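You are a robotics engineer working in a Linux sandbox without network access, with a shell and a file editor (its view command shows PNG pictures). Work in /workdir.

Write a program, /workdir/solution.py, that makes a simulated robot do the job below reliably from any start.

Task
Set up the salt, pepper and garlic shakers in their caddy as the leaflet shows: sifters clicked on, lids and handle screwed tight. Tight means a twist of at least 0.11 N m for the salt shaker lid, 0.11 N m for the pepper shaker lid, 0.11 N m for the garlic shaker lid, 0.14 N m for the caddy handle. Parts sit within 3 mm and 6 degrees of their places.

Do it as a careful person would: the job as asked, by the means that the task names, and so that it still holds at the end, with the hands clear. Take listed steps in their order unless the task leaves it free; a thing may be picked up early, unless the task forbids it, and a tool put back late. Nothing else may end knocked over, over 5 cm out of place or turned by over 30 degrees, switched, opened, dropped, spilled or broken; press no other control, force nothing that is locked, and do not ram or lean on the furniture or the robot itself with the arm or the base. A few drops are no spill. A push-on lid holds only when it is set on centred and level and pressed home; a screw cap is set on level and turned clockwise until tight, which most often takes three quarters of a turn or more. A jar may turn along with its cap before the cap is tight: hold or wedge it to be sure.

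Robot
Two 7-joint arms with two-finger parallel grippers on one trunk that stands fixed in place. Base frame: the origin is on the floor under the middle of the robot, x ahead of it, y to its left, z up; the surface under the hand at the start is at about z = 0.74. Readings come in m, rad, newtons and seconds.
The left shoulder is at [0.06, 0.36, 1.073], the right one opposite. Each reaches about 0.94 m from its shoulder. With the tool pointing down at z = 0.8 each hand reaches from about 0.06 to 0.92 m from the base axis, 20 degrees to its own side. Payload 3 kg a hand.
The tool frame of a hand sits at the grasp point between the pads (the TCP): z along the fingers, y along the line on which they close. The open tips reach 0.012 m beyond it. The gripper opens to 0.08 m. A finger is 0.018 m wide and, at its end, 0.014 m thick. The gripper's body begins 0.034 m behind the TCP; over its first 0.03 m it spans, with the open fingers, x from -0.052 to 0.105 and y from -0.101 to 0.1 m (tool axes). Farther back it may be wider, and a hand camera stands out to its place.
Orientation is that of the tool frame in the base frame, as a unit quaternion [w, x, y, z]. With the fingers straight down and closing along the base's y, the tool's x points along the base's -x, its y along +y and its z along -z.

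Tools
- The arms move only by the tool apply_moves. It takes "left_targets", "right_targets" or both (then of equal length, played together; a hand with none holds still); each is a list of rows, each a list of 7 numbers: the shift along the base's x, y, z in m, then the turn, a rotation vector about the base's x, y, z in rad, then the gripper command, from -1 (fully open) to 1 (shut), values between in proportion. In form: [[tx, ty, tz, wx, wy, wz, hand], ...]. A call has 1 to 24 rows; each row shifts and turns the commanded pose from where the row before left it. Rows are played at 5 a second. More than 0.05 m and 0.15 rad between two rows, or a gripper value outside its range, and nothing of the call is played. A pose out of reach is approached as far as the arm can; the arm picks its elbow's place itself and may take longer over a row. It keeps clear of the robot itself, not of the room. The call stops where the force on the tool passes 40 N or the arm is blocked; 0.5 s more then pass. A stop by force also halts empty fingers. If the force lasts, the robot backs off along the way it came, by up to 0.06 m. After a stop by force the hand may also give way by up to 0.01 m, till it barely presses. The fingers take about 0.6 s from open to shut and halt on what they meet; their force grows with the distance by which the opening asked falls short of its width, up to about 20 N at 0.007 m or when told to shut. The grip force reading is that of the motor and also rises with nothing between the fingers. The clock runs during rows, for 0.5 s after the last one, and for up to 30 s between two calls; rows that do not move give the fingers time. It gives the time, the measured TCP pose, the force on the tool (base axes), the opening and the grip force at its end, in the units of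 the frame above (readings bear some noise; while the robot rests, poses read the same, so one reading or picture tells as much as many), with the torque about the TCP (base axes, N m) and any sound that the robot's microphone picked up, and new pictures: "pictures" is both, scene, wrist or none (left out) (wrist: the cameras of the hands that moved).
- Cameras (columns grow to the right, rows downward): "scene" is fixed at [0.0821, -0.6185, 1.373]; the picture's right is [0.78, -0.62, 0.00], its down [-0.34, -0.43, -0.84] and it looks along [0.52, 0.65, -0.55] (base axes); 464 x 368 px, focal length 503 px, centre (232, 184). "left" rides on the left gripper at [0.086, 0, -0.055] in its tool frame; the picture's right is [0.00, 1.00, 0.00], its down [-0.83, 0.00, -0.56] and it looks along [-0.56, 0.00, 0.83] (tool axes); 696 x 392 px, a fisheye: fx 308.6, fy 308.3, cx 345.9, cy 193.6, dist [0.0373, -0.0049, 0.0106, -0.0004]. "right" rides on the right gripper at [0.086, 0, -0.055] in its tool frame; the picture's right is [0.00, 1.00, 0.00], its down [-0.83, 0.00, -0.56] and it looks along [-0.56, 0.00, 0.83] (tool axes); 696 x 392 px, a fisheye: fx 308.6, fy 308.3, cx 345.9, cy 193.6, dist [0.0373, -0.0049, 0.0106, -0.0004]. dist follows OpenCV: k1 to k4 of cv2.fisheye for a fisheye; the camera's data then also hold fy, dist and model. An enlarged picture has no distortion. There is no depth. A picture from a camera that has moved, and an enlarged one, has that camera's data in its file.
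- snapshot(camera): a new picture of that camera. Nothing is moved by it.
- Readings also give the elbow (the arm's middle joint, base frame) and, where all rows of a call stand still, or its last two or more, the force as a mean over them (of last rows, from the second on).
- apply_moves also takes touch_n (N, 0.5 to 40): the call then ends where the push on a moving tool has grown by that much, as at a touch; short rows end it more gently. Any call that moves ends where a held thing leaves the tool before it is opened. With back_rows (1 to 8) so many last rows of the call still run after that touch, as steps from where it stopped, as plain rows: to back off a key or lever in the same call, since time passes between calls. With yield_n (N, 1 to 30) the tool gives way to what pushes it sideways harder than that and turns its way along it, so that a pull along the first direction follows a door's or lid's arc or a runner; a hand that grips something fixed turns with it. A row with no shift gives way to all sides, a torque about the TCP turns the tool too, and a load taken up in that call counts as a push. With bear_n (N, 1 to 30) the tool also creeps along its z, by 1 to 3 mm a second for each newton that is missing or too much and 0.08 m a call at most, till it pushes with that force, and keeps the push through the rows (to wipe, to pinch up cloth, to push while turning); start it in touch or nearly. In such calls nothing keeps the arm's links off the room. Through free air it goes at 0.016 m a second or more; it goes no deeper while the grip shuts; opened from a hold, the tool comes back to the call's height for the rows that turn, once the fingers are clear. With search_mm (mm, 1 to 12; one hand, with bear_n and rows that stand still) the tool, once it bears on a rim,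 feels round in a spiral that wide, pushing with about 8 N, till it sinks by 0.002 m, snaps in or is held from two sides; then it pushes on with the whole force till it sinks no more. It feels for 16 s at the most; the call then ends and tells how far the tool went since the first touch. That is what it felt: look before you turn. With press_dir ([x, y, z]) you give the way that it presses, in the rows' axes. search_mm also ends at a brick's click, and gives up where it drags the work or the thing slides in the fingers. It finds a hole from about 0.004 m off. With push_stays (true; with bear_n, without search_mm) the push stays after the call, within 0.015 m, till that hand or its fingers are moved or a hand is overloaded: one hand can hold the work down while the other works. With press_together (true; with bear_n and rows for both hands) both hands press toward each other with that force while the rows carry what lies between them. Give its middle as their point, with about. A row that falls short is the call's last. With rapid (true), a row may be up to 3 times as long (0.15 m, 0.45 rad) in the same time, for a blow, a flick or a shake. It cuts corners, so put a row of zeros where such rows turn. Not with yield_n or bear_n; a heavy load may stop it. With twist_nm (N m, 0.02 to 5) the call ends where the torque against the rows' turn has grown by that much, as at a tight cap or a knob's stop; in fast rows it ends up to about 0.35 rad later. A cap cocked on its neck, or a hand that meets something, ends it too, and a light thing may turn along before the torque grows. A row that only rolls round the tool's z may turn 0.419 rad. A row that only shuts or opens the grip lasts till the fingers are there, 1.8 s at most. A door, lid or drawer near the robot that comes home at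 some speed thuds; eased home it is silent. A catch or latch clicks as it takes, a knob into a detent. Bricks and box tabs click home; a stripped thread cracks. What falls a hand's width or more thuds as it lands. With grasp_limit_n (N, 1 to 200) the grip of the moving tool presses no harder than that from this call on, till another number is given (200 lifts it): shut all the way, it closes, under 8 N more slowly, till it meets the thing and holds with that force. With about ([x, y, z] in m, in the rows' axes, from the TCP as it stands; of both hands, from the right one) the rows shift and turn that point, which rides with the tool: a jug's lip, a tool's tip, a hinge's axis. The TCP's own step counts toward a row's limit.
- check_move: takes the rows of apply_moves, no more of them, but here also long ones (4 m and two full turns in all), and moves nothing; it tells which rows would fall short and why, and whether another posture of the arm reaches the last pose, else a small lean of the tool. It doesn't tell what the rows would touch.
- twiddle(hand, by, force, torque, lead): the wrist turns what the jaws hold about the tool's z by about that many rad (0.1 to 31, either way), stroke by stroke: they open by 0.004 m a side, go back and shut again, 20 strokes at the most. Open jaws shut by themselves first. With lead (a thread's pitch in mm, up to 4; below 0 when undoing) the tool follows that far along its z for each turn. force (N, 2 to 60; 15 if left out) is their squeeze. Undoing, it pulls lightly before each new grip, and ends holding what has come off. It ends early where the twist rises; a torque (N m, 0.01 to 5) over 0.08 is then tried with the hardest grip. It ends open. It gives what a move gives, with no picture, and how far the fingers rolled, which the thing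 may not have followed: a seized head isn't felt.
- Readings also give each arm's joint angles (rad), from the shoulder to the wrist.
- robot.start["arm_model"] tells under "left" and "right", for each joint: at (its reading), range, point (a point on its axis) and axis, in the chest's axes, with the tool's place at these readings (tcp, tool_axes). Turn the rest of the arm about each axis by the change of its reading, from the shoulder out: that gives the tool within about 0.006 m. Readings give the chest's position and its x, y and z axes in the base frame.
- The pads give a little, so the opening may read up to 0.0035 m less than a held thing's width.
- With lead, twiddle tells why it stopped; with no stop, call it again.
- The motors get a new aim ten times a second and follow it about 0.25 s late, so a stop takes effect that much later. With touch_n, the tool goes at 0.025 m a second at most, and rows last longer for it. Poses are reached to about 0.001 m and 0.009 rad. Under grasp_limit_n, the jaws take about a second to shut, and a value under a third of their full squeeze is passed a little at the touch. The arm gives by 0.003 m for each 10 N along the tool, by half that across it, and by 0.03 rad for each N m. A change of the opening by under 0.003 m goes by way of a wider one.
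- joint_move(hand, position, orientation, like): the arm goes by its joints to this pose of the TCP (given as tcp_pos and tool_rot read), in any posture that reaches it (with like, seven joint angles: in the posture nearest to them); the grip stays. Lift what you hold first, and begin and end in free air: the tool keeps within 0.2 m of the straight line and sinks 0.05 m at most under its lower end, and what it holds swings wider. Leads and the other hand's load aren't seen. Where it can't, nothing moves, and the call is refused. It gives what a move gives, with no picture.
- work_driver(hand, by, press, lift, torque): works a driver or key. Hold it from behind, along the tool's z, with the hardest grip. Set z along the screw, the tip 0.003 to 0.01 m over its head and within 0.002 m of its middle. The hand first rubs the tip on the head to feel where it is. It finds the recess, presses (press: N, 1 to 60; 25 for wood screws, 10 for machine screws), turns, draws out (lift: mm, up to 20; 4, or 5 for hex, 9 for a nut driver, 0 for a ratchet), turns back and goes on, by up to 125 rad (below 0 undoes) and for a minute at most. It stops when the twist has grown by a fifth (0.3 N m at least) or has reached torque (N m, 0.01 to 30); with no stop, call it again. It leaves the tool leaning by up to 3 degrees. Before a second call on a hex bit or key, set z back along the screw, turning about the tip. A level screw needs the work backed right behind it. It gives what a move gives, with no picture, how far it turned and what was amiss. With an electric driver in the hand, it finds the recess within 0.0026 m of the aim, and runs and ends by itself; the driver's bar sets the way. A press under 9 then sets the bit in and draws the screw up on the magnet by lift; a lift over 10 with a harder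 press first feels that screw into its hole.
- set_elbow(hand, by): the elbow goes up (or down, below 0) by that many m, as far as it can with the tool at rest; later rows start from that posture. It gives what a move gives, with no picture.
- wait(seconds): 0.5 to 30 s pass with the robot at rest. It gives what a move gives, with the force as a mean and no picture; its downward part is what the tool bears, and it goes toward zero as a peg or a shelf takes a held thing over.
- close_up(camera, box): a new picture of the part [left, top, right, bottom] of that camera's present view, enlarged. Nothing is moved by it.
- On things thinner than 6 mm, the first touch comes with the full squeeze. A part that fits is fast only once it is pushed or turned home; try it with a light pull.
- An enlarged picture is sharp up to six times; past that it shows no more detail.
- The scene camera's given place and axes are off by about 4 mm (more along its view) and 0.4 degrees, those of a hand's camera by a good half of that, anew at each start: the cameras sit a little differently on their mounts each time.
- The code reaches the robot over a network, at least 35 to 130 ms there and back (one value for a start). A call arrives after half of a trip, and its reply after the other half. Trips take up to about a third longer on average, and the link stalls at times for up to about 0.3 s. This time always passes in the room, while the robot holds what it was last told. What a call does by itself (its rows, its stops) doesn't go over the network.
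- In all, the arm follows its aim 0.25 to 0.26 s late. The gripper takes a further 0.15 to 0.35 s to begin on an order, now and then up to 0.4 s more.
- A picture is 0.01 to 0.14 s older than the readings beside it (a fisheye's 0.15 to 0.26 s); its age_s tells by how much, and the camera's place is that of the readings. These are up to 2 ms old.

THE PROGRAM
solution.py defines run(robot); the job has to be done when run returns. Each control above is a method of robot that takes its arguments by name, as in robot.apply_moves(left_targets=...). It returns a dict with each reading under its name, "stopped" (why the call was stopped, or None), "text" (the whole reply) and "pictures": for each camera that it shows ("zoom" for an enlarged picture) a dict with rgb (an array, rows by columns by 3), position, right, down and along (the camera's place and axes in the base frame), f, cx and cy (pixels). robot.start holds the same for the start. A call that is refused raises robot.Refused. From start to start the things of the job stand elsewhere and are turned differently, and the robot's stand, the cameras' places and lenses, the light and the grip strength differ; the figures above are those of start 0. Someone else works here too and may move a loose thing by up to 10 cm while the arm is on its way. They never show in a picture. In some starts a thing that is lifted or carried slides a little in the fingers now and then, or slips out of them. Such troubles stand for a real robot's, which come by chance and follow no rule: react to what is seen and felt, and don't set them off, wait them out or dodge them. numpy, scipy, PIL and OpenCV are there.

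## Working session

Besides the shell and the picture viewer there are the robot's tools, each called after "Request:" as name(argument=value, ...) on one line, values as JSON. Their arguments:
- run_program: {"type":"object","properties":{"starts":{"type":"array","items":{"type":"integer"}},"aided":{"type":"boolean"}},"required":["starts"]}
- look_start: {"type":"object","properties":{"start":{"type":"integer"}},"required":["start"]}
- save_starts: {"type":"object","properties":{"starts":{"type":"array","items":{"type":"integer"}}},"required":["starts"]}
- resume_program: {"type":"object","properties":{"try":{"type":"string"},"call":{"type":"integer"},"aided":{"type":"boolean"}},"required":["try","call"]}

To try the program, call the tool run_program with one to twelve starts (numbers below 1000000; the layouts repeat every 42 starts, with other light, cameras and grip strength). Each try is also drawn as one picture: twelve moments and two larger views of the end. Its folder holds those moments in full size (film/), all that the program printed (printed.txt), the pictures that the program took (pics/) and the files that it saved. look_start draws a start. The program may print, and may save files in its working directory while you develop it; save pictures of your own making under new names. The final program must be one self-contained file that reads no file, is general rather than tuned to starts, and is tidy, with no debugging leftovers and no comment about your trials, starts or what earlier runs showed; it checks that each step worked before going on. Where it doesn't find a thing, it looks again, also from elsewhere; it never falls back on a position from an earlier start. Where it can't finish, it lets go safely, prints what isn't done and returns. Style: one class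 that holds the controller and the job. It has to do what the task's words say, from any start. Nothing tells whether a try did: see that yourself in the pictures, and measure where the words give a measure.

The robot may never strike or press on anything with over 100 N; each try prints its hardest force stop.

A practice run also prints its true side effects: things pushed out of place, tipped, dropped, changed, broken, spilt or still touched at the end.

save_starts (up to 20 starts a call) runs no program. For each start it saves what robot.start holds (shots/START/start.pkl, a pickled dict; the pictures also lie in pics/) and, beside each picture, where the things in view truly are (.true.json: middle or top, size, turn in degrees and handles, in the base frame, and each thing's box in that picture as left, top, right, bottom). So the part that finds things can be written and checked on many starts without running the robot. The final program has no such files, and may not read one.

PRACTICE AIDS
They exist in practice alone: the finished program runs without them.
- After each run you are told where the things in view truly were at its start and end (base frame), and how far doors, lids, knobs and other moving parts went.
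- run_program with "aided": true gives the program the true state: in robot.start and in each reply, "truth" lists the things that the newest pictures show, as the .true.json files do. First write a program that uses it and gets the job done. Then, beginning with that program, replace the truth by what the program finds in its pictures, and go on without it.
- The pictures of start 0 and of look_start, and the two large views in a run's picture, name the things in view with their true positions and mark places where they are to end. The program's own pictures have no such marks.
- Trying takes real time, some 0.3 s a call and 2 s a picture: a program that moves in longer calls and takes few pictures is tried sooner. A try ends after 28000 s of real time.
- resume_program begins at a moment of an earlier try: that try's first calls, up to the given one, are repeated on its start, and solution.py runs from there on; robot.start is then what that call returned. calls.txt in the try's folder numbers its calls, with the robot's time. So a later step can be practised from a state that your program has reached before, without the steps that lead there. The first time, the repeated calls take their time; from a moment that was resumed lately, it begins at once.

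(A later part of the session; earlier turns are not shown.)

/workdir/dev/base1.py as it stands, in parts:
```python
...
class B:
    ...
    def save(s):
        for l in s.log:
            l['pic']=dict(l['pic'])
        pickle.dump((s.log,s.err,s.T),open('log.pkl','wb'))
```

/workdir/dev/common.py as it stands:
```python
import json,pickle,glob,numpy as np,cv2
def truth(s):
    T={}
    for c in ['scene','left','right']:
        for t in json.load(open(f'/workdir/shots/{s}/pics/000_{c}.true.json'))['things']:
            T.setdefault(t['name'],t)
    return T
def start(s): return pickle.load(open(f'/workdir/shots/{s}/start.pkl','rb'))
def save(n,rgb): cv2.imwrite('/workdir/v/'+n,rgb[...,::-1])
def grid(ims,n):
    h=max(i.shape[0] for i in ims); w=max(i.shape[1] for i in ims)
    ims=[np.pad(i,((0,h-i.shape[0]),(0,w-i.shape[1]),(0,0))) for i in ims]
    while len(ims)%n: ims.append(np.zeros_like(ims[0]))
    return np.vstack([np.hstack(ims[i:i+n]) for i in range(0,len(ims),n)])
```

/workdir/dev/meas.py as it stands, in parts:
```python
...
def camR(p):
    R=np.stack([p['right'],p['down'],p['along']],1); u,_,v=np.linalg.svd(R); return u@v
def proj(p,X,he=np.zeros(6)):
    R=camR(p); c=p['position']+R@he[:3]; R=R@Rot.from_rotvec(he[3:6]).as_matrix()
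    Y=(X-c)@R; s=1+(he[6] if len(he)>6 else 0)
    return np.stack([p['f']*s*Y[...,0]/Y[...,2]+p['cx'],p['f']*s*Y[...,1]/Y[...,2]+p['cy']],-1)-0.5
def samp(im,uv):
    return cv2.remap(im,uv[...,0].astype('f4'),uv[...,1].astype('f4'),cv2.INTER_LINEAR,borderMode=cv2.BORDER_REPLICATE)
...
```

Request:
run_program(starts=[0,2,10,11,16,19,23,25,30,34,35,41], aided=true)

```text
start 0: the program ran to its end; ended at 88 s after 63 calls; force stops 0; side effects: none; picture: runs/008_start0/film.png
truly, at the start (base frame, m): iron caddy middle [0.63, -0.025, 0.762], turned -90.0 degrees; salt shaker middle [0.767, 0.056, 0.786], turned -171.0 degrees; pepper shaker middle [0.678, 0.327, 0.763], turned 14.0 degrees; garlic shaker middle [0.453, 0.151, 0.763], turned 89.0 degrees; salt sifter middle [0.53, -0.235, 0.752], turned -18.0 degrees; salt shaker lid middle [0.766, -0.243, 0.762], turned 113.0 degrees; pepper sifter middle [0.51, -0.074, 0.745], turned -143.0 degrees; pepper shaker lid middle [0.695, -0.256, 0.762], turned -105.0 degrees; garlic sifter middle [0.439, -0.158, 0.745], turned 157.0 degrees; garlic shaker lid middle [0.754, -0.02, 0.753], turned 46.0 degrees; caddy handle middle [0.569, -0.336, 0.81], turned 178.0 degrees; shaker jar board middle [0.67, 0.19, 0.759], turned -90.0 degrees; shaker lid board middle [0.67, -0.247, 0.759], turned -90.0 degrees; teal towel middle [0.734, 0.403, 0.765], its own corners [[0.858, 0.378, 0.744], [0.761, 0.412, 0.741], [0.608, 0.452, 0.741], [0.758, 0.478, 0.741]], 19% lying open; orange t-shirt middle [0.776, -0.483, 0.772], its own corners (two of the hem, then the upper outer ends) [[0.769, -0.404, 0.741], [0.778, -0.476, 0.741], [0.676, -0.531, 0.741], [0.851, -0.428, 0.741]], the middle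 of its top edge [0.752, -0.567, 0.745], 20% lying open; seasoning leaflet middle [0.934, -0.067, 0.873], turned -94.0 degrees
truly, at the end (base frame, m): iron caddy middle [0.63, -0.025, 0.762], turned -90.0 degrees; salt shaker middle [0.767, 0.056, 0.786], turned -171.0 degrees; pepper shaker middle [0.678, 0.327, 0.763], turned 14.0 degrees; garlic shaker middle [0.453, 0.151, 0.763], turned 89.0 degrees; salt sifter middle [0.53, -0.235, 0.752], turned -18.0 degrees; salt shaker lid middle [0.766, -0.243, 0.762], turned 113.0 degrees; pepper sifter middle [0.51, -0.074, 0.745], turned -143.0 degrees; pepper shaker lid middle [0.695, -0.256, 0.762], turned -105.0 degrees; garlic sifter middle [0.439, -0.158, 0.745], turned 157.0 degrees; garlic shaker lid middle [0.754, -0.02, 0.753], turned 46.0 degrees; caddy handle middle [0.569, -0.336, 0.81], turned 178.0 degrees; teal towel middle [0.734, 0.403, 0.765], its own corners [[0.858, 0.378, 0.744], [0.761, 0.412, 0.741], [0.608, 0.452, 0.741], [0.758, 0.478, 0.741]], 19% lying open

start 2: the program ran to its end; ended at 88 s after 63 calls; force stops 0; side effects: none; picture: runs/008_start2/film.png
truly, at the start (base frame, m): iron caddy middle [0.635, 0.001, 0.762], turned -89.0 degrees; salt shaker middle [0.72, 0.333, 0.765], turned -76.0 degrees; pepper shaker middle [0.505, -0.015, 0.786], turned 91.0 degrees; garlic shaker middle [0.613, 0.279, 0.791], turned 141.0 degrees; salt sifter middle [0.66, -0.204, 0.754], turned 34.0 degrees; salt shaker lid middle [0.705, -0.325, 0.762], turned -111.0 degrees; pepper sifter middle [0.758, -0.026, 0.745], turned 141.0 degrees; pepper shaker lid middle [0.765, -0.098, 0.753], turned -59.0 degrees; garlic sifter middle [0.545, -0.351, 0.754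], turned 151.0 degrees; garlic shaker lid middle [0.795, 0.05, 0.753], turned 116.0 degrees; caddy handle middle [0.493, -0.098, 0.801], turned -150.0 degrees; shaker lid board middle [0.639, -0.262, 0.759], turned -84.0 degrees; orange t-shirt middle [0.776, -0.483, 0.772], its own corners (two of the hem, then the upper outer ends) [[0.769, -0.404, 0.741], [0.778, -0.476, 0.741], [0.676, -0.532, 0.741], [0.851, -0.428, 0.741]], the middle of its top edge [0.751, -0.567, 0.745], 20% lying open; shaker jar board middle [0.67, 0.19, 0.759], turned -90.0 degrees
truly, at the end (base frame, m): iron caddy middle [0.635, 0.001, 0.762], turned -89.0 degrees; salt shaker middle [0.72, 0.333, 0.765], turned -76.0 degrees; pepper shaker middle [0.505, -0.015, 0.786], turned 91.0 degrees; garlic shaker middle [0.613, 0.279, 0.791], turned 141.0 degrees; salt sifter middle [0.66, -0.204, 0.754], turned 34.0 degrees; salt shaker lid middle [0.705, -0.325, 0.762], turned -111.0 degrees; pepper sifter middle [0.758, -0.026, 0.745], turned 141.0 degrees; pepper shaker lid middle [0.765, -0.098, 0.753], turned -59.0 degrees; garlic sifter middle [0.545, -0.351, 0.754], turned 151.0 degrees; garlic shaker lid middle [0.795, 0.05, 0.753], turned 116.0 degrees; caddy handle middle [0.493, -0.098, 0.801], turned -150.0 degrees; shaker lid board middle [0.639, -0.262, 0.759], turned -84.0 degrees; teal towel middle [0.733, 0.404, 0.761], its own corners [[0.859, 0.377, 0.742], [0.766, 0.414, 0.741], [0.606, 0.453, 0.741], [0.764, 0.486, 0.742]], 20% lying open

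start 10: the program ran to its end; ended at 88 s after 63 calls; force stops 0; side effects: none; picture: runs/008_start10/film.png
truly, at the start (base frame, m): iron caddy middle [0.582, 0.072, 0.762], turned 179.0 degrees; salt shaker middle [0.634, 0.197, 0.795], turned 45.0 degrees; pepper shaker middle [0.776, 0.074, 0.786], turned 93.0 degrees; garlic shaker middle [0.518, 0.208, 0.792], turned -142.0 degrees; salt sifter middle [0.648, -0.212, 0.754], turned 101.0 degrees; salt shaker lid middle [0.765, -0.043, 0.753], turned 161.0 degrees; pepper sifter middle [0.762, -0.303, 0.752], turned -91.0 degrees; pepper shaker lid middle [0.468, -0.127, 0.753], turned 149.0 degrees; garlic sifter middle [0.515, -0.236, 0.745], turned 109.0 degrees; garlic shaker lid middle [0.649, -0.069, 0.753], turned -24.0 degrees; caddy handle middle [0.642, -0.372, 0.754], turned -179.0 degrees; shaker jar board middle [0.67, 0.24, 0.759], turned -90.0 degrees; shaker lid board middle [0.67, -0.197, 0.759], turned -90.0 degrees; orange t-shirt middle [0.776, -0.433, 0.772], its own corners (two of the hem, then the upper outer ends) [[0.769, -0.354, 0.741], [0.778, -0.426, 0.741], [0.676, -0.481, 0.741], [0.851, -0.378, 0.741]], the middle of its top edge [0.752, -0.517, 0.745], 20% lying open; teal towel middle [0.734, 0.453, 0.765], its own corners [[0.858, 0.428, 0.744], [0.761, 0.462, 0.741], [0.608, 0.502, 0.741], [0.758, 0.528, 0.741]], 19% lying open; seasoning leaflet middle [0.94, 0.025, 0.873], turned -90.0 degrees
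truly, at the end (base frame, m): iron caddy middle [0.582, 0.072, 0.762], turned 179.0 degrees; salt shaker middle [0.634, 0.197, 0.795], turned 45.0 degrees; pepper shaker middle [0.776, 0.074, 0.786], turned 93.0 degrees; garlic shaker middle [0.518, 0.208, 0.792], turned -142.0 degrees; salt sifter middle [0.648, -0.212, 0.754], turned 101.0 degrees; salt shaker lid middle [0.765, -0.043, 0.753], turned 161.0 degrees; pepper sifter middle [0.762, -0.303, 0.752], turned -91.0 degrees; pepper shaker lid middle [0.468, -0.127, 0.753], turned 149.0 degrees; garlic sifter middle [0.515, -0.236, 0.745], turned 109.0 degrees; garlic shaker lid middle [0.649, -0.069, 0.753], turned -24.0 degrees; caddy handle middle [0.642, -0.372, 0.754], turned -179.0 degrees; teal towel middle [0.734, 0.453, 0.765], its own corners [[0.858, 0.428, 0.744], [0.761, 0.462, 0.741], [0.608, 0.502, 0.741], [0.758, 0.528, 0.741]], 19% lying open

start 11: the program ran to its end; ended at 88 s after 63 calls; force stops 0; side effects: none; picture: runs/008_start11/film.png
truly, at the start (base frame, m): iron caddy middle [0.582, 0.092, 0.762], turned -156.0 degrees; salt shaker middle [0.827, 0.101, 0.786], turned 141.0 degrees; pepper shaker middle [0.813, 0.241, 0.795], turned 76.0 degrees; garlic shaker middle [0.69, 0.334, 0.795], turned 42.0 degrees; salt sifter middle [0.628, -0.2, 0.754], turned -170.0 degrees; salt shaker lid middle [0.808, -0.019, 0.753], turned 115.0 degrees; pepper sifter middle [0.581, -0.089, 0.753], turned -18.0 degrees; pepper shaker lid middle [0.925, -0.184, 0.753], turned -56.0 degrees; garlic sifter middle [0.564, -0.222, 0.745], turned 17.0 degrees; garlic shaker lid middle [0.646, -0.108, 0.762], turned -92.0 degrees; caddy handle middle [0.716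, -0.054, 0.81], turned -127.0 degrees; shaker jar board middle [0.716, 0.289, 0.759], turned -94.0 degrees; shaker lid board middle [0.72, -0.147, 0.759], turned -90.0 degrees; orange t-shirt middle [0.826, -0.383, 0.772], its own corners (two of the hem, then the upper outer ends) [[0.819, -0.304, 0.741], [0.828, -0.376, 0.741], [0.726, -0.432, 0.741], [0.901, -0.328, 0.741]], the middle of its top edge [0.801, -0.467, 0.745], 20% lying open; teal towel middle [0.785, 0.502, 0.765], its own corners [[0.908, 0.478, 0.744], [0.812, 0.512, 0.741], [0.658, 0.552, 0.741], [0.808, 0.578, 0.741]], 19% lying open; seasoning leaflet middle [0.99, 0.075, 0.873], turned -90.0 degrees
truly, at the end (base frame, m): iron caddy middle [0.582, 0.092, 0.762], turned -156.0 degrees; salt shaker middle [0.827, 0.101, 0.786], turned 141.0 degrees; pepper shaker middle [0.813, 0.241, 0.795], turned 76.0 degrees; garlic shaker middle [0.69, 0.334, 0.795], turned 42.0 degrees; salt sifter middle [0.628, -0.2, 0.754], turned -170.0 degrees; salt shaker lid middle [0.808, -0.019, 0.753], turned 115.0 degrees; pepper sifter middle [0.581, -0.089, 0.753], turned -18.0 degrees; pepper shaker lid middle [0.925, -0.184, 0.753], turned -56.0 degrees; garlic sifter middle [0.564, -0.222, 0.745], turned 17.0 degrees; garlic shaker lid middle [0.646, -0.108, 0.762], turned -92.0 degrees; caddy handle middle [0.716, -0.054, 0.81], turned -127.0 degrees

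start 16: the program ran to its end; ended at 88 s after 63 calls; force stops 0; side effects: none; picture: runs/008_start16/film.png
truly, at the start (base frame, m): iron caddy middle [0.639, 0.041, 0.762], turned 75.0 degrees; salt shaker middle [0.751, 0.271, 0.795], turned -143.0 degrees; pepper shaker middle [0.824, 0.288, 0.795], turned 72.0 degrees; garlic shaker middle [0.796, 0.144, 0.79], turned 119.0 degrees; salt sifter middle [0.798, 0.064, 0.745], turned 75.0 degrees; salt shaker lid middle [0.888, -0.051, 0.753], turned 23.0 degrees; pepper sifter middle [0.862, 0.033, 0.745], turned -96.0 degrees; pepper shaker lid middle [0.788, -0.037, 0.753], turned -58.0 degrees; garlic sifter middle [0.81, -0.149, 0.754], turned -94.0 degrees; garlic shaker lid middle [0.714, -0.248, 0.762], turned 158.0 degrees; caddy handle middle [0.618, -0.192, 0.801], turned 130.0 degrees; shaker lid board middle [0.785, -0.209, 0.759], turned -94.0 degrees; shaker jar board middle [0.77, 0.24, 0.759], turned -90.0 degrees
truly, at the end (base frame, m): iron caddy middle [0.639, 0.041, 0.762], turned 75.0 degrees; salt shaker middle [0.751, 0.271, 0.795], turned -143.0 degrees; pepper shaker middle [0.824, 0.288, 0.795], turned 72.0 degrees; garlic shaker middle [0.796, 0.144, 0.79], turned 119.0 degrees; salt sifter middle [0.798, 0.064, 0.745], turned 75.0 degrees; salt shaker lid middle [0.888, -0.051, 0.753], turned 23.0 degrees; pepper sifter middle [0.862, 0.033, 0.745], turned -96.0 degrees; pepper shaker lid middle [0.788, -0.037, 0.753], turned -58.0 degrees; garlic sifter middle [0.81, -0.149, 0.754], turned -94.0 degrees; garlic shaker lid middle [0.714, -0.248, 0.762], turned 158.0 degrees; caddy handle middle [0.618, -0.192, 0.801], turned 130.0 degrees

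start 19: the program ran to its end; ended at 86 s after 63 calls; force stops 0; side effects: none; picture: runs/008_start19/film.png
truly, at the start (base frame, m): iron caddy middle [0.64, 0.129, 0.762], turned 179.0 degrees; salt shaker middle [0.754, 0.383, 0.79], turned -65.0 degrees; pepper shaker middle [0.638, 0.42, 0.763], turned 21.0 degrees; garlic shaker middle [0.668, 0.265, 0.795], turned -43.0 degrees; salt sifter middle [0.799, 0.181, 0.745], turned -76.0 degrees; salt shaker lid middle [0.517, -0.114, 0.753], turned 76.0 degrees; pepper sifter middle [0.523, -0.024, 0.745], turned -26.0 degrees; pepper shaker lid middle [0.476, 0.108, 0.753], turned 72.0 degrees; garlic sifter middle [0.794, -0.012, 0.745], turned -64.0 degrees; garlic shaker lid middle [0.64, -0.232, 0.762], turned 5.0 degrees; caddy handle middle [0.729, 0.02, 0.801], turned 72.0 degrees; shaker lid board middle [0.68, -0.16, 0.759], turned -94.0 degrees; shaker jar board middle [0.67, 0.29, 0.759], turned -90.0 degrees; orange t-shirt middle [0.776, -0.383, 0.772], its own corners (two of the hem, then the upper outer ends) [[0.769, -0.304, 0.741], [0.778, -0.376, 0.741], [0.676, -0.432, 0.741], [0.851, -0.328, 0.741]], the middle of its top edge [0.751, -0.467, 0.745], 20% lying open; teal towel middle [0.735, 0.502, 0.765], its own corners [[0.858, 0.478, 0.744], [0.762, 0.512, 0.741], [0.608, 0.552, 0.741], [0.758, 0.578, 0.741]], 19% lying open
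truly, at the end (base frame, m): iron caddy middle [0.64, 0.129, 0.762], turned 179.0 degrees; salt shaker middle [0.754, 0.383, 0.79], turned -65.0 degrees; pepper shaker middle [0.638, 0.42, 0.763], turned 21.0 degrees; garlic shaker middle [0.668, 0.265, 0.795], turned -43.0 degrees; salt sifter middle [0.799, 0.181, 0.745], turned -76.0 degrees; salt shaker lid middle [0.517, -0.114, 0.753], turned 76.0 degrees; pepper sifter middle [0.523, -0.024, 0.745], turned -26.0 degrees; pepper shaker lid middle [0.476, 0.108, 0.753], turned 72.0 degrees; garlic sifter middle [0.794, -0.012, 0.745], turned -64.0 degrees; garlic shaker lid middle [0.64, -0.232, 0.762], turned 5.0 degrees; caddy handle middle [0.729, 0.02, 0.801], turned 72.0 degrees; teal towel middle [0.735, 0.502, 0.765], its own corners [[0.858, 0.478, 0.744], [0.762, 0.512, 0.741], [0.608, 0.552, 0.741], [0.758, 0.578, 0.741]], 19% lying open; shaker jar board middle [0.67, 0.29, 0.759], turned -90.0 degrees

start 23: the program ran to its end; ended at 93 s after 63 calls; force stops 0; side effects: none; picture: runs/008_start23/film.png
truly, at the start (base frame, m): iron caddy middle [0.669, 0.131, 0.762], turned 90.0 degrees; salt shaker middle [0.702, 0.439, 0.79], turned 23.0 degrees; pepper shaker middle [0.798, 0.116, 0.786], turned 68.0 degrees; garlic shaker middle [0.482, 0.202, 0.786], turned 8.0 degrees; salt sifter middle [0.778, -0.143, 0.754], turned 96.0 degrees; salt shaker lid middle [0.5, 0.048, 0.753], turned 164.0 degrees; pepper sifter middle [0.745, -0.033, 0.754], turned 49.0 degrees; pepper shaker lid middle [0.69, -0.142, 0.762], turned 28.0 degrees; garlic sifter middle [0.517, 0.126, 0.745], turned 10.0 degrees; garlic shaker lid middle [0.611, -0.101, 0.762], turned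 -155.0 degrees; caddy handle middle [0.507, -0.067, 0.801], turned -145.0 degrees; shaker jar board middle [0.682, 0.343, 0.759], turned -101.0 degrees; shaker lid board middle [0.681, -0.103, 0.759], turned -87.0 degrees; teal towel middle [0.734, 0.553, 0.765], its own corners [[0.858, 0.528, 0.744], [0.761, 0.562, 0.741], [0.608, 0.602, 0.741], [0.757, 0.628, 0.741]], 19% lying open
truly, at the end (base frame, m): iron caddy middle [0.669, 0.131, 0.762], turned 90.0 degrees; salt shaker middle [0.702, 0.439, 0.79], turned 23.0 degrees; pepper shaker middle [0.798, 0.116, 0.786], turned 68.0 degrees; garlic shaker middle [0.482, 0.202, 0.786], turned 8.0 degrees; salt sifter middle [0.778, -0.143, 0.754], turned 96.0 degrees; salt shaker lid middle [0.5, 0.048, 0.753], turned 164.0 degrees; pepper sifter middle [0.745, -0.033, 0.754], turned 49.0 degrees; pepper shaker lid middle [0.69, -0.142, 0.762], turned 28.0 degrees; garlic sifter middle [0.517, 0.126, 0.745], turned 10.0 degrees; garlic shaker lid middle [0.611, -0.101, 0.762], turned -155.0 degrees; caddy handle middle [0.507, -0.067, 0.801], turned -145.0 degrees; shaker jar board middle [0.682, 0.343, 0.759], turned -101.0 degrees; teal towel middle [0.734, 0.553, 0.765], its own corners [[0.858, 0.528, 0.744], [0.761, 0.562, 0.741], [0.608, 0.602, 0.741], [0.757, 0.628, 0.741]], 19% lying open

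start 25: the program ran to its end; ended at 102 s after 70 calls; force stops 0; side effects: none; picture: runs/008_start25/film.png
truly, at the start (base frame, m): iron caddy middle [0.63, 0.025, 0.762], turned -90.0 degrees; salt shaker middle [0.661, 0.288, 0.795], turned 10.0 degrees; pepper shaker middle [0.488, 0.09, 0.786], turned 2.0 degrees; garlic shaker middle [0.575, 0.187, 0.795], turned 160.0 degrees; salt sifter middle [0.834, -0.231, 0.745], turned -109.0 degrees; salt shaker lid middle [0.601, -0.314, 0.758], turned 165.0 degrees; pepper sifter middle [0.508, -0.111, 0.745], turned -164.0 degrees; pepper shaker lid middle [0.795, 0.017, 0.753], turned -67.0 degrees; garlic sifter middle [0.711, -0.192, 0.754], turned -49.0 degrees; garlic shaker lid middle [0.596, -0.209, 0.762], turned 150.0 degrees; caddy handle middle [0.456, -0.19, 0.754], turned -95.0 degrees; shaker jar board middle [0.651, 0.24, 0.759], turned -95.0 degrees; shaker lid board middle [0.67, -0.197, 0.759], turned -90.0 degrees; seasoning leaflet middle [0.941, 0.033, 0.873], turned -90.0 degrees; teal towel middle [0.734, 0.453, 0.765], its own corners [[0.858, 0.428, 0.744], [0.761, 0.462, 0.741], [0.608, 0.502, 0.741], [0.758, 0.528, 0.741]], 19% lying open; orange t-shirt middle [0.776, -0.433, 0.772], its own corners (two of the hem, then the upper outer ends) [[0.769, -0.354, 0.741], [0.778, -0.426, 0.741], [0.676, -0.481, 0.741], [0.851, -0.378, 0.741]], the middle of its top edge [0.752, -0.517, 0.745], 20% lying open
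truly, at the end (base frame, m): iron caddy middle [0.63, 0.025, 0.762], turned -90.0 degrees; salt shaker middle [0.661, 0.288, 0.795], turned 10.0 degrees; pepper shaker middle [0.488, 0.09, 0.786], turned 2.0 degrees; garlic shaker middle [0.575, 0.187, 0.795], turned 160.0 degrees; salt sifter middle [0.834, -0.231, 0.745], turned -109.0 degrees; salt shaker lid middle [0.601, -0.314, 0.758], turned 165.0 degrees; pepper sifter middle [0.508, -0.111, 0.745], turned -164.0 degrees; pepper shaker lid middle [0.795, 0.017, 0.753], turned -67.0 degrees; garlic sifter middle [0.711, -0.192, 0.754], turned -49.0 degrees; garlic shaker lid middle [0.596, -0.209, 0.762], turned 150.0 degrees; caddy handle middle [0.456, -0.19, 0.754], turned -95.0 degrees; shaker jar board middle [0.651, 0.24, 0.759], turned -95.0 degrees; shaker lid board middle [0.67, -0.197, 0.759], turned -90.0 degrees

start 30: the program ran to its end; ended at 89 s after 63 calls; force stops 0; side effects: none; picture: runs/008_start30/film.png
truly, at the start (base frame, m): iron caddy middle [0.63, 0.125, 0.762], turned -90.0 degrees; salt shaker middle [0.584, 0.251, 0.79], turned -84.0 degrees; pepper shaker middle [0.633, 0.472, 0.763], turned 176.0 degrees; garlic shaker middle [0.443, 0.327, 0.786], turned -52.0 degrees; salt sifter middle [0.65, -0.195, 0.754], turned -162.0 degrees; salt shaker lid middle [0.72, -0.042, 0.762], turned 91.0 degrees; pepper sifter middle [0.776, 0.148, 0.745], turned -34.0 degrees; pepper shaker lid middle [0.558, -0.052, 0.762], turned -4.0 degrees; garlic sifter middle [0.632, -0.11, 0.754], turned 129.0 degrees; garlic shaker lid middle [0.759, 0.061, 0.753], turned -86.0 degrees; caddy handle middle [0.486, -0.105, 0.801], turned -166.0 degrees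; shaker lid board middle [0.67, -0.097, 0.759], turned -90.0 degrees; orange t-shirt middle [0.776, -0.333, 0.772], its own corners (two of the hem, then the upper outer ends) [[0.769, -0.254, 0.741], [0.778, -0.326, 0.741], [0.676, -0.382, 0.741], [0.851, -0.278, 0.741]], the middle of its top edge [0.751, -0.417, 0.745], 20% lying open; shaker jar board middle [0.67, 0.34, 0.759], turned -90.0 degrees
truly, at the end (base frame, m): iron caddy middle [0.63, 0.125, 0.762], turned -90.0 degrees; salt shaker middle [0.584, 0.251, 0.79], turned -84.0 degrees; pepper shaker middle [0.633, 0.472, 0.763], turned 176.0 degrees; garlic shaker middle [0.443, 0.327, 0.786], turned -52.0 degrees; salt sifter middle [0.65, -0.195, 0.754], turned -162.0 degrees; salt shaker lid middle [0.72, -0.042, 0.762], turned 91.0 degrees; pepper sifter middle [0.776, 0.148, 0.745], turned -34.0 degrees; pepper shaker lid middle [0.558, -0.052, 0.762], turned -4.0 degrees; garlic sifter middle [0.632, -0.11, 0.754], turned 129.0 degrees; garlic shaker lid middle [0.759, 0.061, 0.753], turned -86.0 degrees; caddy handle middle [0.486, -0.105, 0.801], turned -166.0 degrees; shaker jar board middle [0.67, 0.34, 0.759], turned -90.0 degrees; teal towel middle [0.735, 0.552, 0.765], its own corners [[0.858, 0.528, 0.744], [0.762, 0.562, 0.741], [0.608, 0.602, 0.741], [0.758, 0.628, 0.741]], 19% lying open

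start 34: the program ran to its end; ended at 88 s after 63 calls; force stops 0; side effects: none; picture: runs/008_start34/film.png
truly, at the start (base frame, m): iron caddy middle [0.751, 0.025, 0.762], turned 7.0 degrees; salt shaker middle [0.792, 0.298, 0.795], turned -49.0 degrees; pepper shaker middle [0.641, 0.338, 0.79], turned -19.0 degrees; garlic shaker middle [0.612, 0.106, 0.763], turned -34.0 degrees; salt sifter middle [0.568, -0.01, 0.745], turned -42.0 degrees; salt shaker lid middle [0.543, -0.081, 0.753], turned 70.0 degrees; pepper sifter middle [0.541, 0.086, 0.745], turned 107.0 degrees; pepper shaker lid middle [0.73, -0.296, 0.762], turned -138.0 degrees; garlic sifter middle [0.819, -0.184, 0.754], turned 47.0 degrees; garlic shaker lid middle [0.652, -0.281, 0.762], turned 43.0 degrees; caddy handle middle [0.793, -0.118, 0.81], turned 114.0 degrees; shaker lid board middle [0.734, -0.198, 0.759], turned -93.0 degrees; orange t-shirt middle [0.826, -0.433, 0.772], its own corners (two of the hem, then the upper outer ends) [[0.819, -0.354, 0.741], [0.828, -0.426, 0.741], [0.726, -0.481, 0.741], [0.901, -0.378, 0.741]], the middle of its top edge [0.802, -0.517, 0.745], 20% lying open; shaker jar board middle [0.722, 0.243, 0.759], turned -88.0 degrees
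truly, at the end (base frame, m): iron caddy middle [0.751, 0.025, 0.762], turned 7.0 degrees; salt shaker middle [0.792, 0.298, 0.795], turned -49.0 degrees; pepper shaker middle [0.641, 0.338, 0.79], turned -19.0 degrees; garlic shaker middle [0.612, 0.106, 0.763], turned -34.0 degrees; salt sifter middle [0.568, -0.01, 0.745], turned -42.0 degrees; salt shaker lid middle [0.543, -0.081, 0.753], turned 70.0 degrees; pepper sifter middle [0.541, 0.086, 0.745], turned 107.0 degrees; pepper shaker lid middle [0.73, -0.296, 0.762], turned -138.0 degrees; garlic sifter middle [0.819, -0.184, 0.754], turned 47.0 degrees; garlic shaker lid middle [0.652, -0.281, 0.762], turned 43.0 degrees; caddy handle middle [0.793, -0.118, 0.81], turned 114.0 degrees

start 35: the program ran to its end; ended at 92 s after 63 calls; force stops 0; side effects: none; picture: runs/008_start35/film.png
truly, at the start (base frame, m): iron caddy middle [0.762, -0.011, 0.762], turned 0.0 degrees; salt shaker middle [0.757, 0.344, 0.763], turned -93.0 degrees; pepper shaker middle [0.785, 0.131, 0.795], turned -177.0 degrees; garlic shaker middle [0.706, 0.175, 0.795], turned 88.0 degrees; salt sifter middle [0.754, -0.143, 0.753], turned 125.0 degrees; salt shaker lid middle [0.769, -0.286, 0.762], turned -12.0 degrees; pepper sifter middle [0.869, -0.342, 0.754], turned 127.0 degrees; pepper shaker lid middle [0.753, -0.356, 0.76], turned 2.0 degrees; garlic sifter middle [0.6, -0.049, 0.745], turned -142.0 degrees; garlic shaker lid middle [0.866, -0.259, 0.762], turned 145.0 degrees; caddy handle middle [0.821, -0.123, 0.801], turned -140.0 degrees; shaker jar board middle [0.76, 0.197, 0.759], turned -96.0 degrees; teal towel middle [0.834, 0.403, 0.765], its own corners [[0.958,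 0.378, 0.744], [0.861, 0.412, 0.741], [0.708, 0.452, 0.741], [0.858, 0.478, 0.741]], 19% lying open
truly, at the end (base frame, m): iron caddy middle [0.762, -0.011, 0.762], turned 0.0 degrees; salt shaker middle [0.757, 0.344, 0.763], turned -93.0 degrees; pepper shaker middle [0.785, 0.131, 0.795], turned -177.0 degrees; garlic shaker middle [0.706, 0.175, 0.795], turned 88.0 degrees; salt sifter middle [0.754, -0.143, 0.753], turned 125.0 degrees; salt shaker lid middle [0.769, -0.286, 0.762], turned -12.0 degrees; pepper sifter middle [0.869, -0.342, 0.754], turned 127.0 degrees; pepper shaker lid middle [0.753, -0.356, 0.76], turned 2.0 degrees; garlic sifter middle [0.6, -0.049, 0.745], turned -142.0 degrees; garlic shaker lid middle [0.866, -0.259, 0.762], turned 145.0 degrees; caddy handle middle [0.821, -0.123, 0.801], turned -140.0 degrees

start 41: the program ran to its end; ended at 90 s after 63 calls; force stops 0; side effects: none; picture: runs/008_start41/film.png
truly, at the start (base frame, m): iron caddy middle [0.707, -0.014, 0.762], turned 83.0 degrees; salt shaker middle [0.833, -0.078, 0.786], turned -164.0 degrees; pepper shaker middle [0.604, 0.16, 0.795], turned -121.0 degrees; garlic shaker middle [0.569, 0.272, 0.79], turned -29.0 degrees; salt sifter middle [0.532, 0.051, 0.745], turned -5.0 degrees; salt shaker lid middle [0.524, -0.226, 0.753], turned -8.0 degrees; pepper sifter middle [0.847, 0.064, 0.745], turned -19.0 degrees; pepper shaker lid middle [0.574, -0.148, 0.758], turned 38.0 degrees; garlic sifter middle [0.529, -0.041, 0.745], turned -81.0 degrees; garlic shaker lid middle [0.784, -0.275, 0.762], turned -52.0 degrees; caddy handle middle [0.637, -0.415, 0.754], turned -176.0 degrees; shaker jar board middle [0.72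, 0.19, 0.759], turned -90.0 degrees; teal towel middle [0.784, 0.403, 0.765], its own corners [[0.908, 0.378, 0.744], [0.811, 0.412, 0.741], [0.658, 0.452, 0.741], [0.808, 0.478, 0.741]], 19% lying open; shaker lid board middle [0.72, -0.247, 0.759], turned -90.0 degrees; orange t-shirt middle [0.826, -0.483, 0.772], its own corners (two of the hem, then the upper outer ends) [[0.819, -0.404, 0.741], [0.828, -0.476, 0.741], [0.726, -0.531, 0.741], [0.901, -0.428, 0.741]], the middle of its top edge [0.802, -0.567, 0.745], 20% lying open
truly, at the end (base frame, m): iron caddy middle [0.707, -0.014, 0.762], turned 83.0 degrees; salt shaker middle [0.833, -0.078, 0.786], turned -164.0 degrees; pepper shaker middle [0.604, 0.16, 0.795], turned -121.0 degrees; garlic shaker middle [0.569, 0.272, 0.79], turned -29.0 degrees; salt sifter middle [0.532, 0.051, 0.745], turned -5.0 degrees; salt shaker lid middle [0.524, -0.226, 0.753], turned -8.0 degrees; pepper sifter middle [0.847, 0.064, 0.745], turned -19.0 degrees; pepper shaker lid middle [0.574, -0.148, 0.758], turned 38.0 degrees; garlic sifter middle [0.529, -0.041, 0.745], turned -81.0 degrees; garlic shaker lid middle [0.784, -0.275, 0.762], turned -52.0 degrees; caddy handle middle [0.637, -0.415, 0.754], turned -176.0 degrees
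```

```bash
cd /workdir/runs; ls -d 008*; cat 008_start25/log.txt; du -sh .; df -h /workdir | tail -1
```

```text
008_start0
008_start10
008_start11
008_start16
008_start19
008_start2
008_start23
008_start25
008_start30
008_start34
008_start35
008_start41
survey left [ 0.0003 -0.0023  0.0006] [0.086, -0.429, -0.028, 2.531, 0.0, 1.241, 0.059] None
survey right [-0.0004  0.0008  0.0005] [0.091, -0.419, 0.059, 2.524, 0.054, 1.237, 0.119] None
survey left [-0.0002  0.0003 -0.0013] [0.133, 0.106, -0.098, 2.009, -0.136, 1.103, -0.998] None
survey right [-0.0008  0.0006 -0.001 ] [0.112, 0.108, -0.021, 2.002, -0.136, 1.112, -0.942] None
survey left [-0.0012 -0.0015  0.0006] [0.286, 0.271, -0.073, 1.787, 0.218, 1.325, 0.632] None
survey right [-0.0003 -0.0011  0.0007] [0.271, 0.29, -0.009, 1.761, 0.211, 1.314, 0.684] None
880M	.
/dev/vda        252G  2.4G   79G   3% /
```

```bash
cd /workdir
cd dev; cat > m4.py <<'E'
from meas import *
S=[0,2,10,11,16,19,23,25,30,34,35,41]
E=[]
for s in S:
    log,err,T=pickle.load(open(f'../runs/008_start{s}/log.pkl','rb'))
    for h in('left','right'):
        e=np.array([np.r_[M[:3,3]-A[:3,3],Rot.from_matrix(M[:3,:3]@A[:3,:3].T).as_rotvec()] for hh,A,M,q in err if hh==h])*1000
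        if s<17: print(s,h,np.median(e,0).round(1),e.std(0).round(1),abs(e).max(0).round(1))
log,err,T=pickle.load(open(f'../runs/008_start25/log.pkl','rb'))
G=[l for l in log if l['tag']=='gripper']
def ortho(l,ax,x0,x1,y0,y1,k):
    O=l['other']; X,Y=np.meshgrid(np.arange(x0,x1,1/k),np.arange(y0,y1,1/k))
    P=np.zeros(X.shape+(3,)); P[...,ax]=X/1000; P[...,2]=Y/1000
    im=samp(l['pic']['rgb'],proj(l['pic'],P@O[:3,:3].T+O[:3,3])); st=20 if k<5 else 10
    for g in range(int(np.ceil(x0/st))*st,x1,st): im[:,int((g-x0)*k)]=im[:,int((g-x0)*k)]*0.6+np.array([100,100,0]); cv2.putText(im,str(g),(int((g-x0)*k)+2,18),0,0.35,(255,0,0))
    for g in range(int(np.ceil(y0/st))*st,y1,st): im[int((g-y0)*k)]=im[int((g-y0)*k)]*0.6+np.array([100,100,0]); cv2.putText(im,str(g),(2,int((g-y0)*k)+12),0,0.35,(255,0,0))
    print((O[:3,:3].T@(l['pic']['position']-O[:3,3])).round(3))
    return im
save('a.png',np.hstack([ortho(G[0],0,-100,140,-200,20,2.5),ortho(G[1],1,-120,120,-200,20,2.5),ortho(G[2],1,-50,50,-50,18,550/68)[:550]]))
E
python3 m4.py
```

```text
0 left [-0.  -1.1 -0.1  0.4 -2.2 -0.3] [0.4 0.8 0.7 1.4 2.3 1.8] [0.7 3.2 1.5 2.3 4.  4.1]
0 right [-1.1 -0.7 -0.9  0.  -0.4  1. ] [0.7 0.5 0.5 2.4 2.2 2.2] [2.3 1.6 1.8 6.  6.  4.8]
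2 left [-0.7 -0.1 -0.4  0.   0.  -0.9] [0.8 0.9 0.8 2.7 1.7 2.9] [1.2 1.9 1.9 5.2 2.7 4.8]
2 right [-1.6  0.3 -0.1 -1.4 -1.9 -0.1] [1.  0.7 0.9 2.4 2.4 2.2] [2.4 1.4 2.2 5.5 5.6 5.3]
10 left [ 0.8 -1.7  0.3  0.5  1.5  0.1] [0.4 0.4 0.8 3.1 2.  2.1] [1.8 2.3 2.  8.  4.2 3.6]
10 right [ 0.1  0.1  0.3  0.6 -1.   1.3] [0.7 0.3 0.7 2.2 2.3 2.5] [1.4 0.7 1.4 4.  6.  5.1]
11 left [-0.9 -0.7 -0.6 -0.6  0.4 -1.5] [0.8 0.8 0.8 1.7 3.1 2.4] [2.1 1.6 1.9 4.2 6.  3.6]
11 right [ 0.9  0.5  1.  -0.2 -1.5 -0. ] [0.7 0.8 0.8 2.8 2.3 2.3] [2.6 1.5 2.5 6.  6.  6. ]
16 left [-0.6 -0.7  0.5  0.4 -0.9 -0.8] [0.5 0.8 0.7 2.3 2.5 1.5] [1.6 2.4 1.9 5.2 4.7 3.4]
16 right [-0.2 -0.9 -1.1  0.9  0.6 -0.5] [0.9 0.9 0.8 2.3 2.  2.5] [2.5 3.8 2.5 4.4 4.  6. ]
[-0.004  0.371  0.119]
[-0.373 -0.001  0.118]
[-0.373  0.     0.119]
```

View /workdir/v/a.png

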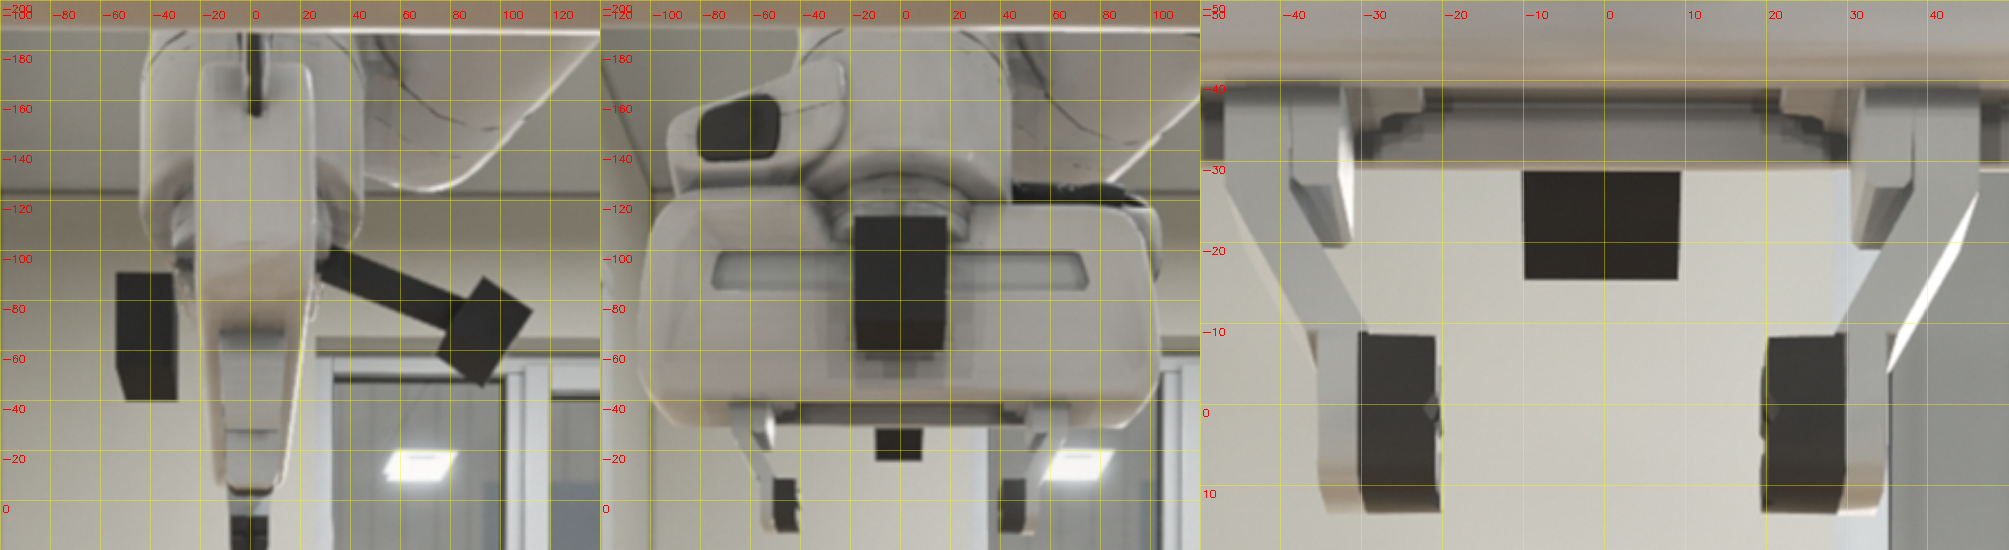

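```bash
cd /workdir
cd dev; cat > m5.py <<'E'
from meas import *
import matplotlib
E
python3 -c "import matplotlib" 2>&1; cat > m5.py <<'E'
from meas import *
S=[0,2,10,11,16,19,23,25,30,34,35,41]
def pj(p,X):
    Y=(X-p['position'])@camR(p)
    if 'dist' in p:
        r=np.hypot(Y[...,0],Y[...,1]); th=np.arctan2(r,Y[...,2]); k=p['dist']; d=th*(1+k[0]*th**2+k[1]*th**4+k[2]*th**6+k[3]*th**8)
        return Y[...,:2]/r[...,None]*d[...,None]*[p['f'],p['fy']]+[p['cx'],p['cy']]
    return proj(p,X)
rows=[]
ims=[]
for s in S:
    log,err,T=pickle.load(open(f'../runs/008_start{s}/log.pkl','rb'))
    for l in log:
        if l['tag'] in('caddy handle',): ims.append(cv2.resize(l['pic']['rgb'],(200,200),interpolation=cv2.INTER_AREA))
    o={}
    for l in log:
        if l['tag']!='survey': continue
        p=l['pic']; im=p['rgb']
        def add(k,X):
            u=pj(p,np.array(X,float))
            if 60<u[0]<636 and 3<u[1]<260: o.setdefault(k,[]).append(im[int(u[1]),int(u[0])].astype(float))
        for n,k in [('salt shaker lid','blue'),('pepper shaker lid','red'),('garlic shaker lid','green'),('teal towel','towel'),('orange t-shirt','shirt'),('shaker lid board','board')]:
            if n in T: add(k,np.array(T[n]['centre'])+[0,0,0.012 if 'r lid' in n else -0.01])
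        add('wood',[0.42,0.0,0.74]); add('wood',[0.40,0.4,0.74]); add('wood',[0.5,-0.45,0.74])
        t=T['caddy handle']; add('handle',np.array(t['centre'])+([0,0,0.02] if t['tilt']<45 else 0))
        if t['tilt']<45: add('brass',np.array(t['centre'])-[0,0,0.058])
    print(s,' '.join(f"{k}:{'/'.join(str(int(x)) for x in np.median(v,0))}" for k,v in sorted(o.items())))
save('a.png',grid(ims,8))
E
python3 m5.py
```

```text
Traceback (most recent call last):
  File "<string>", line 1, in <module>
    import matplotlib
ModuleNotFoundError: No module named 'matplotlib'
0 blue:48/75/120 board:115/80/65 brass:66/49/37 green:49/69/46 handle:80/60/47 red:141/56/52 shirt:160/108/65 towel:68/75/72 wood:127/105/80
2 blue:62/98/155 board:183/164/125 brass:56/40/25 green:57/83/50 handle:62/47/35 red:114/51/45 shirt:177/122/70 towel:67/98/96 wood:144/113/79
10 blue:41/57/80 board:126/112/85 green:51/76/46 handle:101/89/81 red:86/41/37 shirt:153/103/60 towel:51/62/54 wood:125/104/74
11 blue:38/54/78 board:132/114/83 brass:48/35/24 green:49/72/45 handle:49/35/25 shirt:136/88/51 towel:52/77/71 wood:125/103/72
16 blue:38/58/88 board:93/80/56 brass:56/42/28 green:61/97/61 handle:60/47/37 red:84/43/40 shirt:137/90/52 towel:44/69/71 wood:121/107/83
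19 blue:37/53/74 board:112/95/68 brass:50/37/25 green:56/81/50 handle:54/40/29 red:128/63/61 shirt:145/89/45 towel:46/55/49 wood:111/92/67
23 blue:54/81/118 board:89/70/49 brass:62/42/28 green:55/75/46 handle:74/50/33 red:97/42/36 shirt:140/83/45 towel:62/91/84 wood:134/109/76
25 blue:73/103/156 board:152/134/101 green:62/87/56 handle:62/50/43 red:95/42/37 shirt:188/126/73 towel:47/57/53 wood:132/109/83
30 blue:46/67/100 board:112/94/69 brass:49/36/24 green:62/96/59 handle:51/36/29 red:113/48/43 shirt:129/83/48 towel:62/89/88 wood:138/111/83
34 blue:38/55/81 board:122/102/74 brass:74/52/27 green:60/91/54 red:119/43/38 shirt:141/89/49 towel:47/59/55 wood:116/96/71
35 blue:59/103/163 board:162/153/114 brass:71/45/21 green:54/83/54 red:163/69/61 shirt:148/100/56 towel:61/75/65 wood:145/115/79
41 blue:48/75/109 board:148/137/105 green:64/107/67 handle:78/66/58 red:95/45/42 shirt:160/114/67 towel:41/58/53 wood:130/107/77
```

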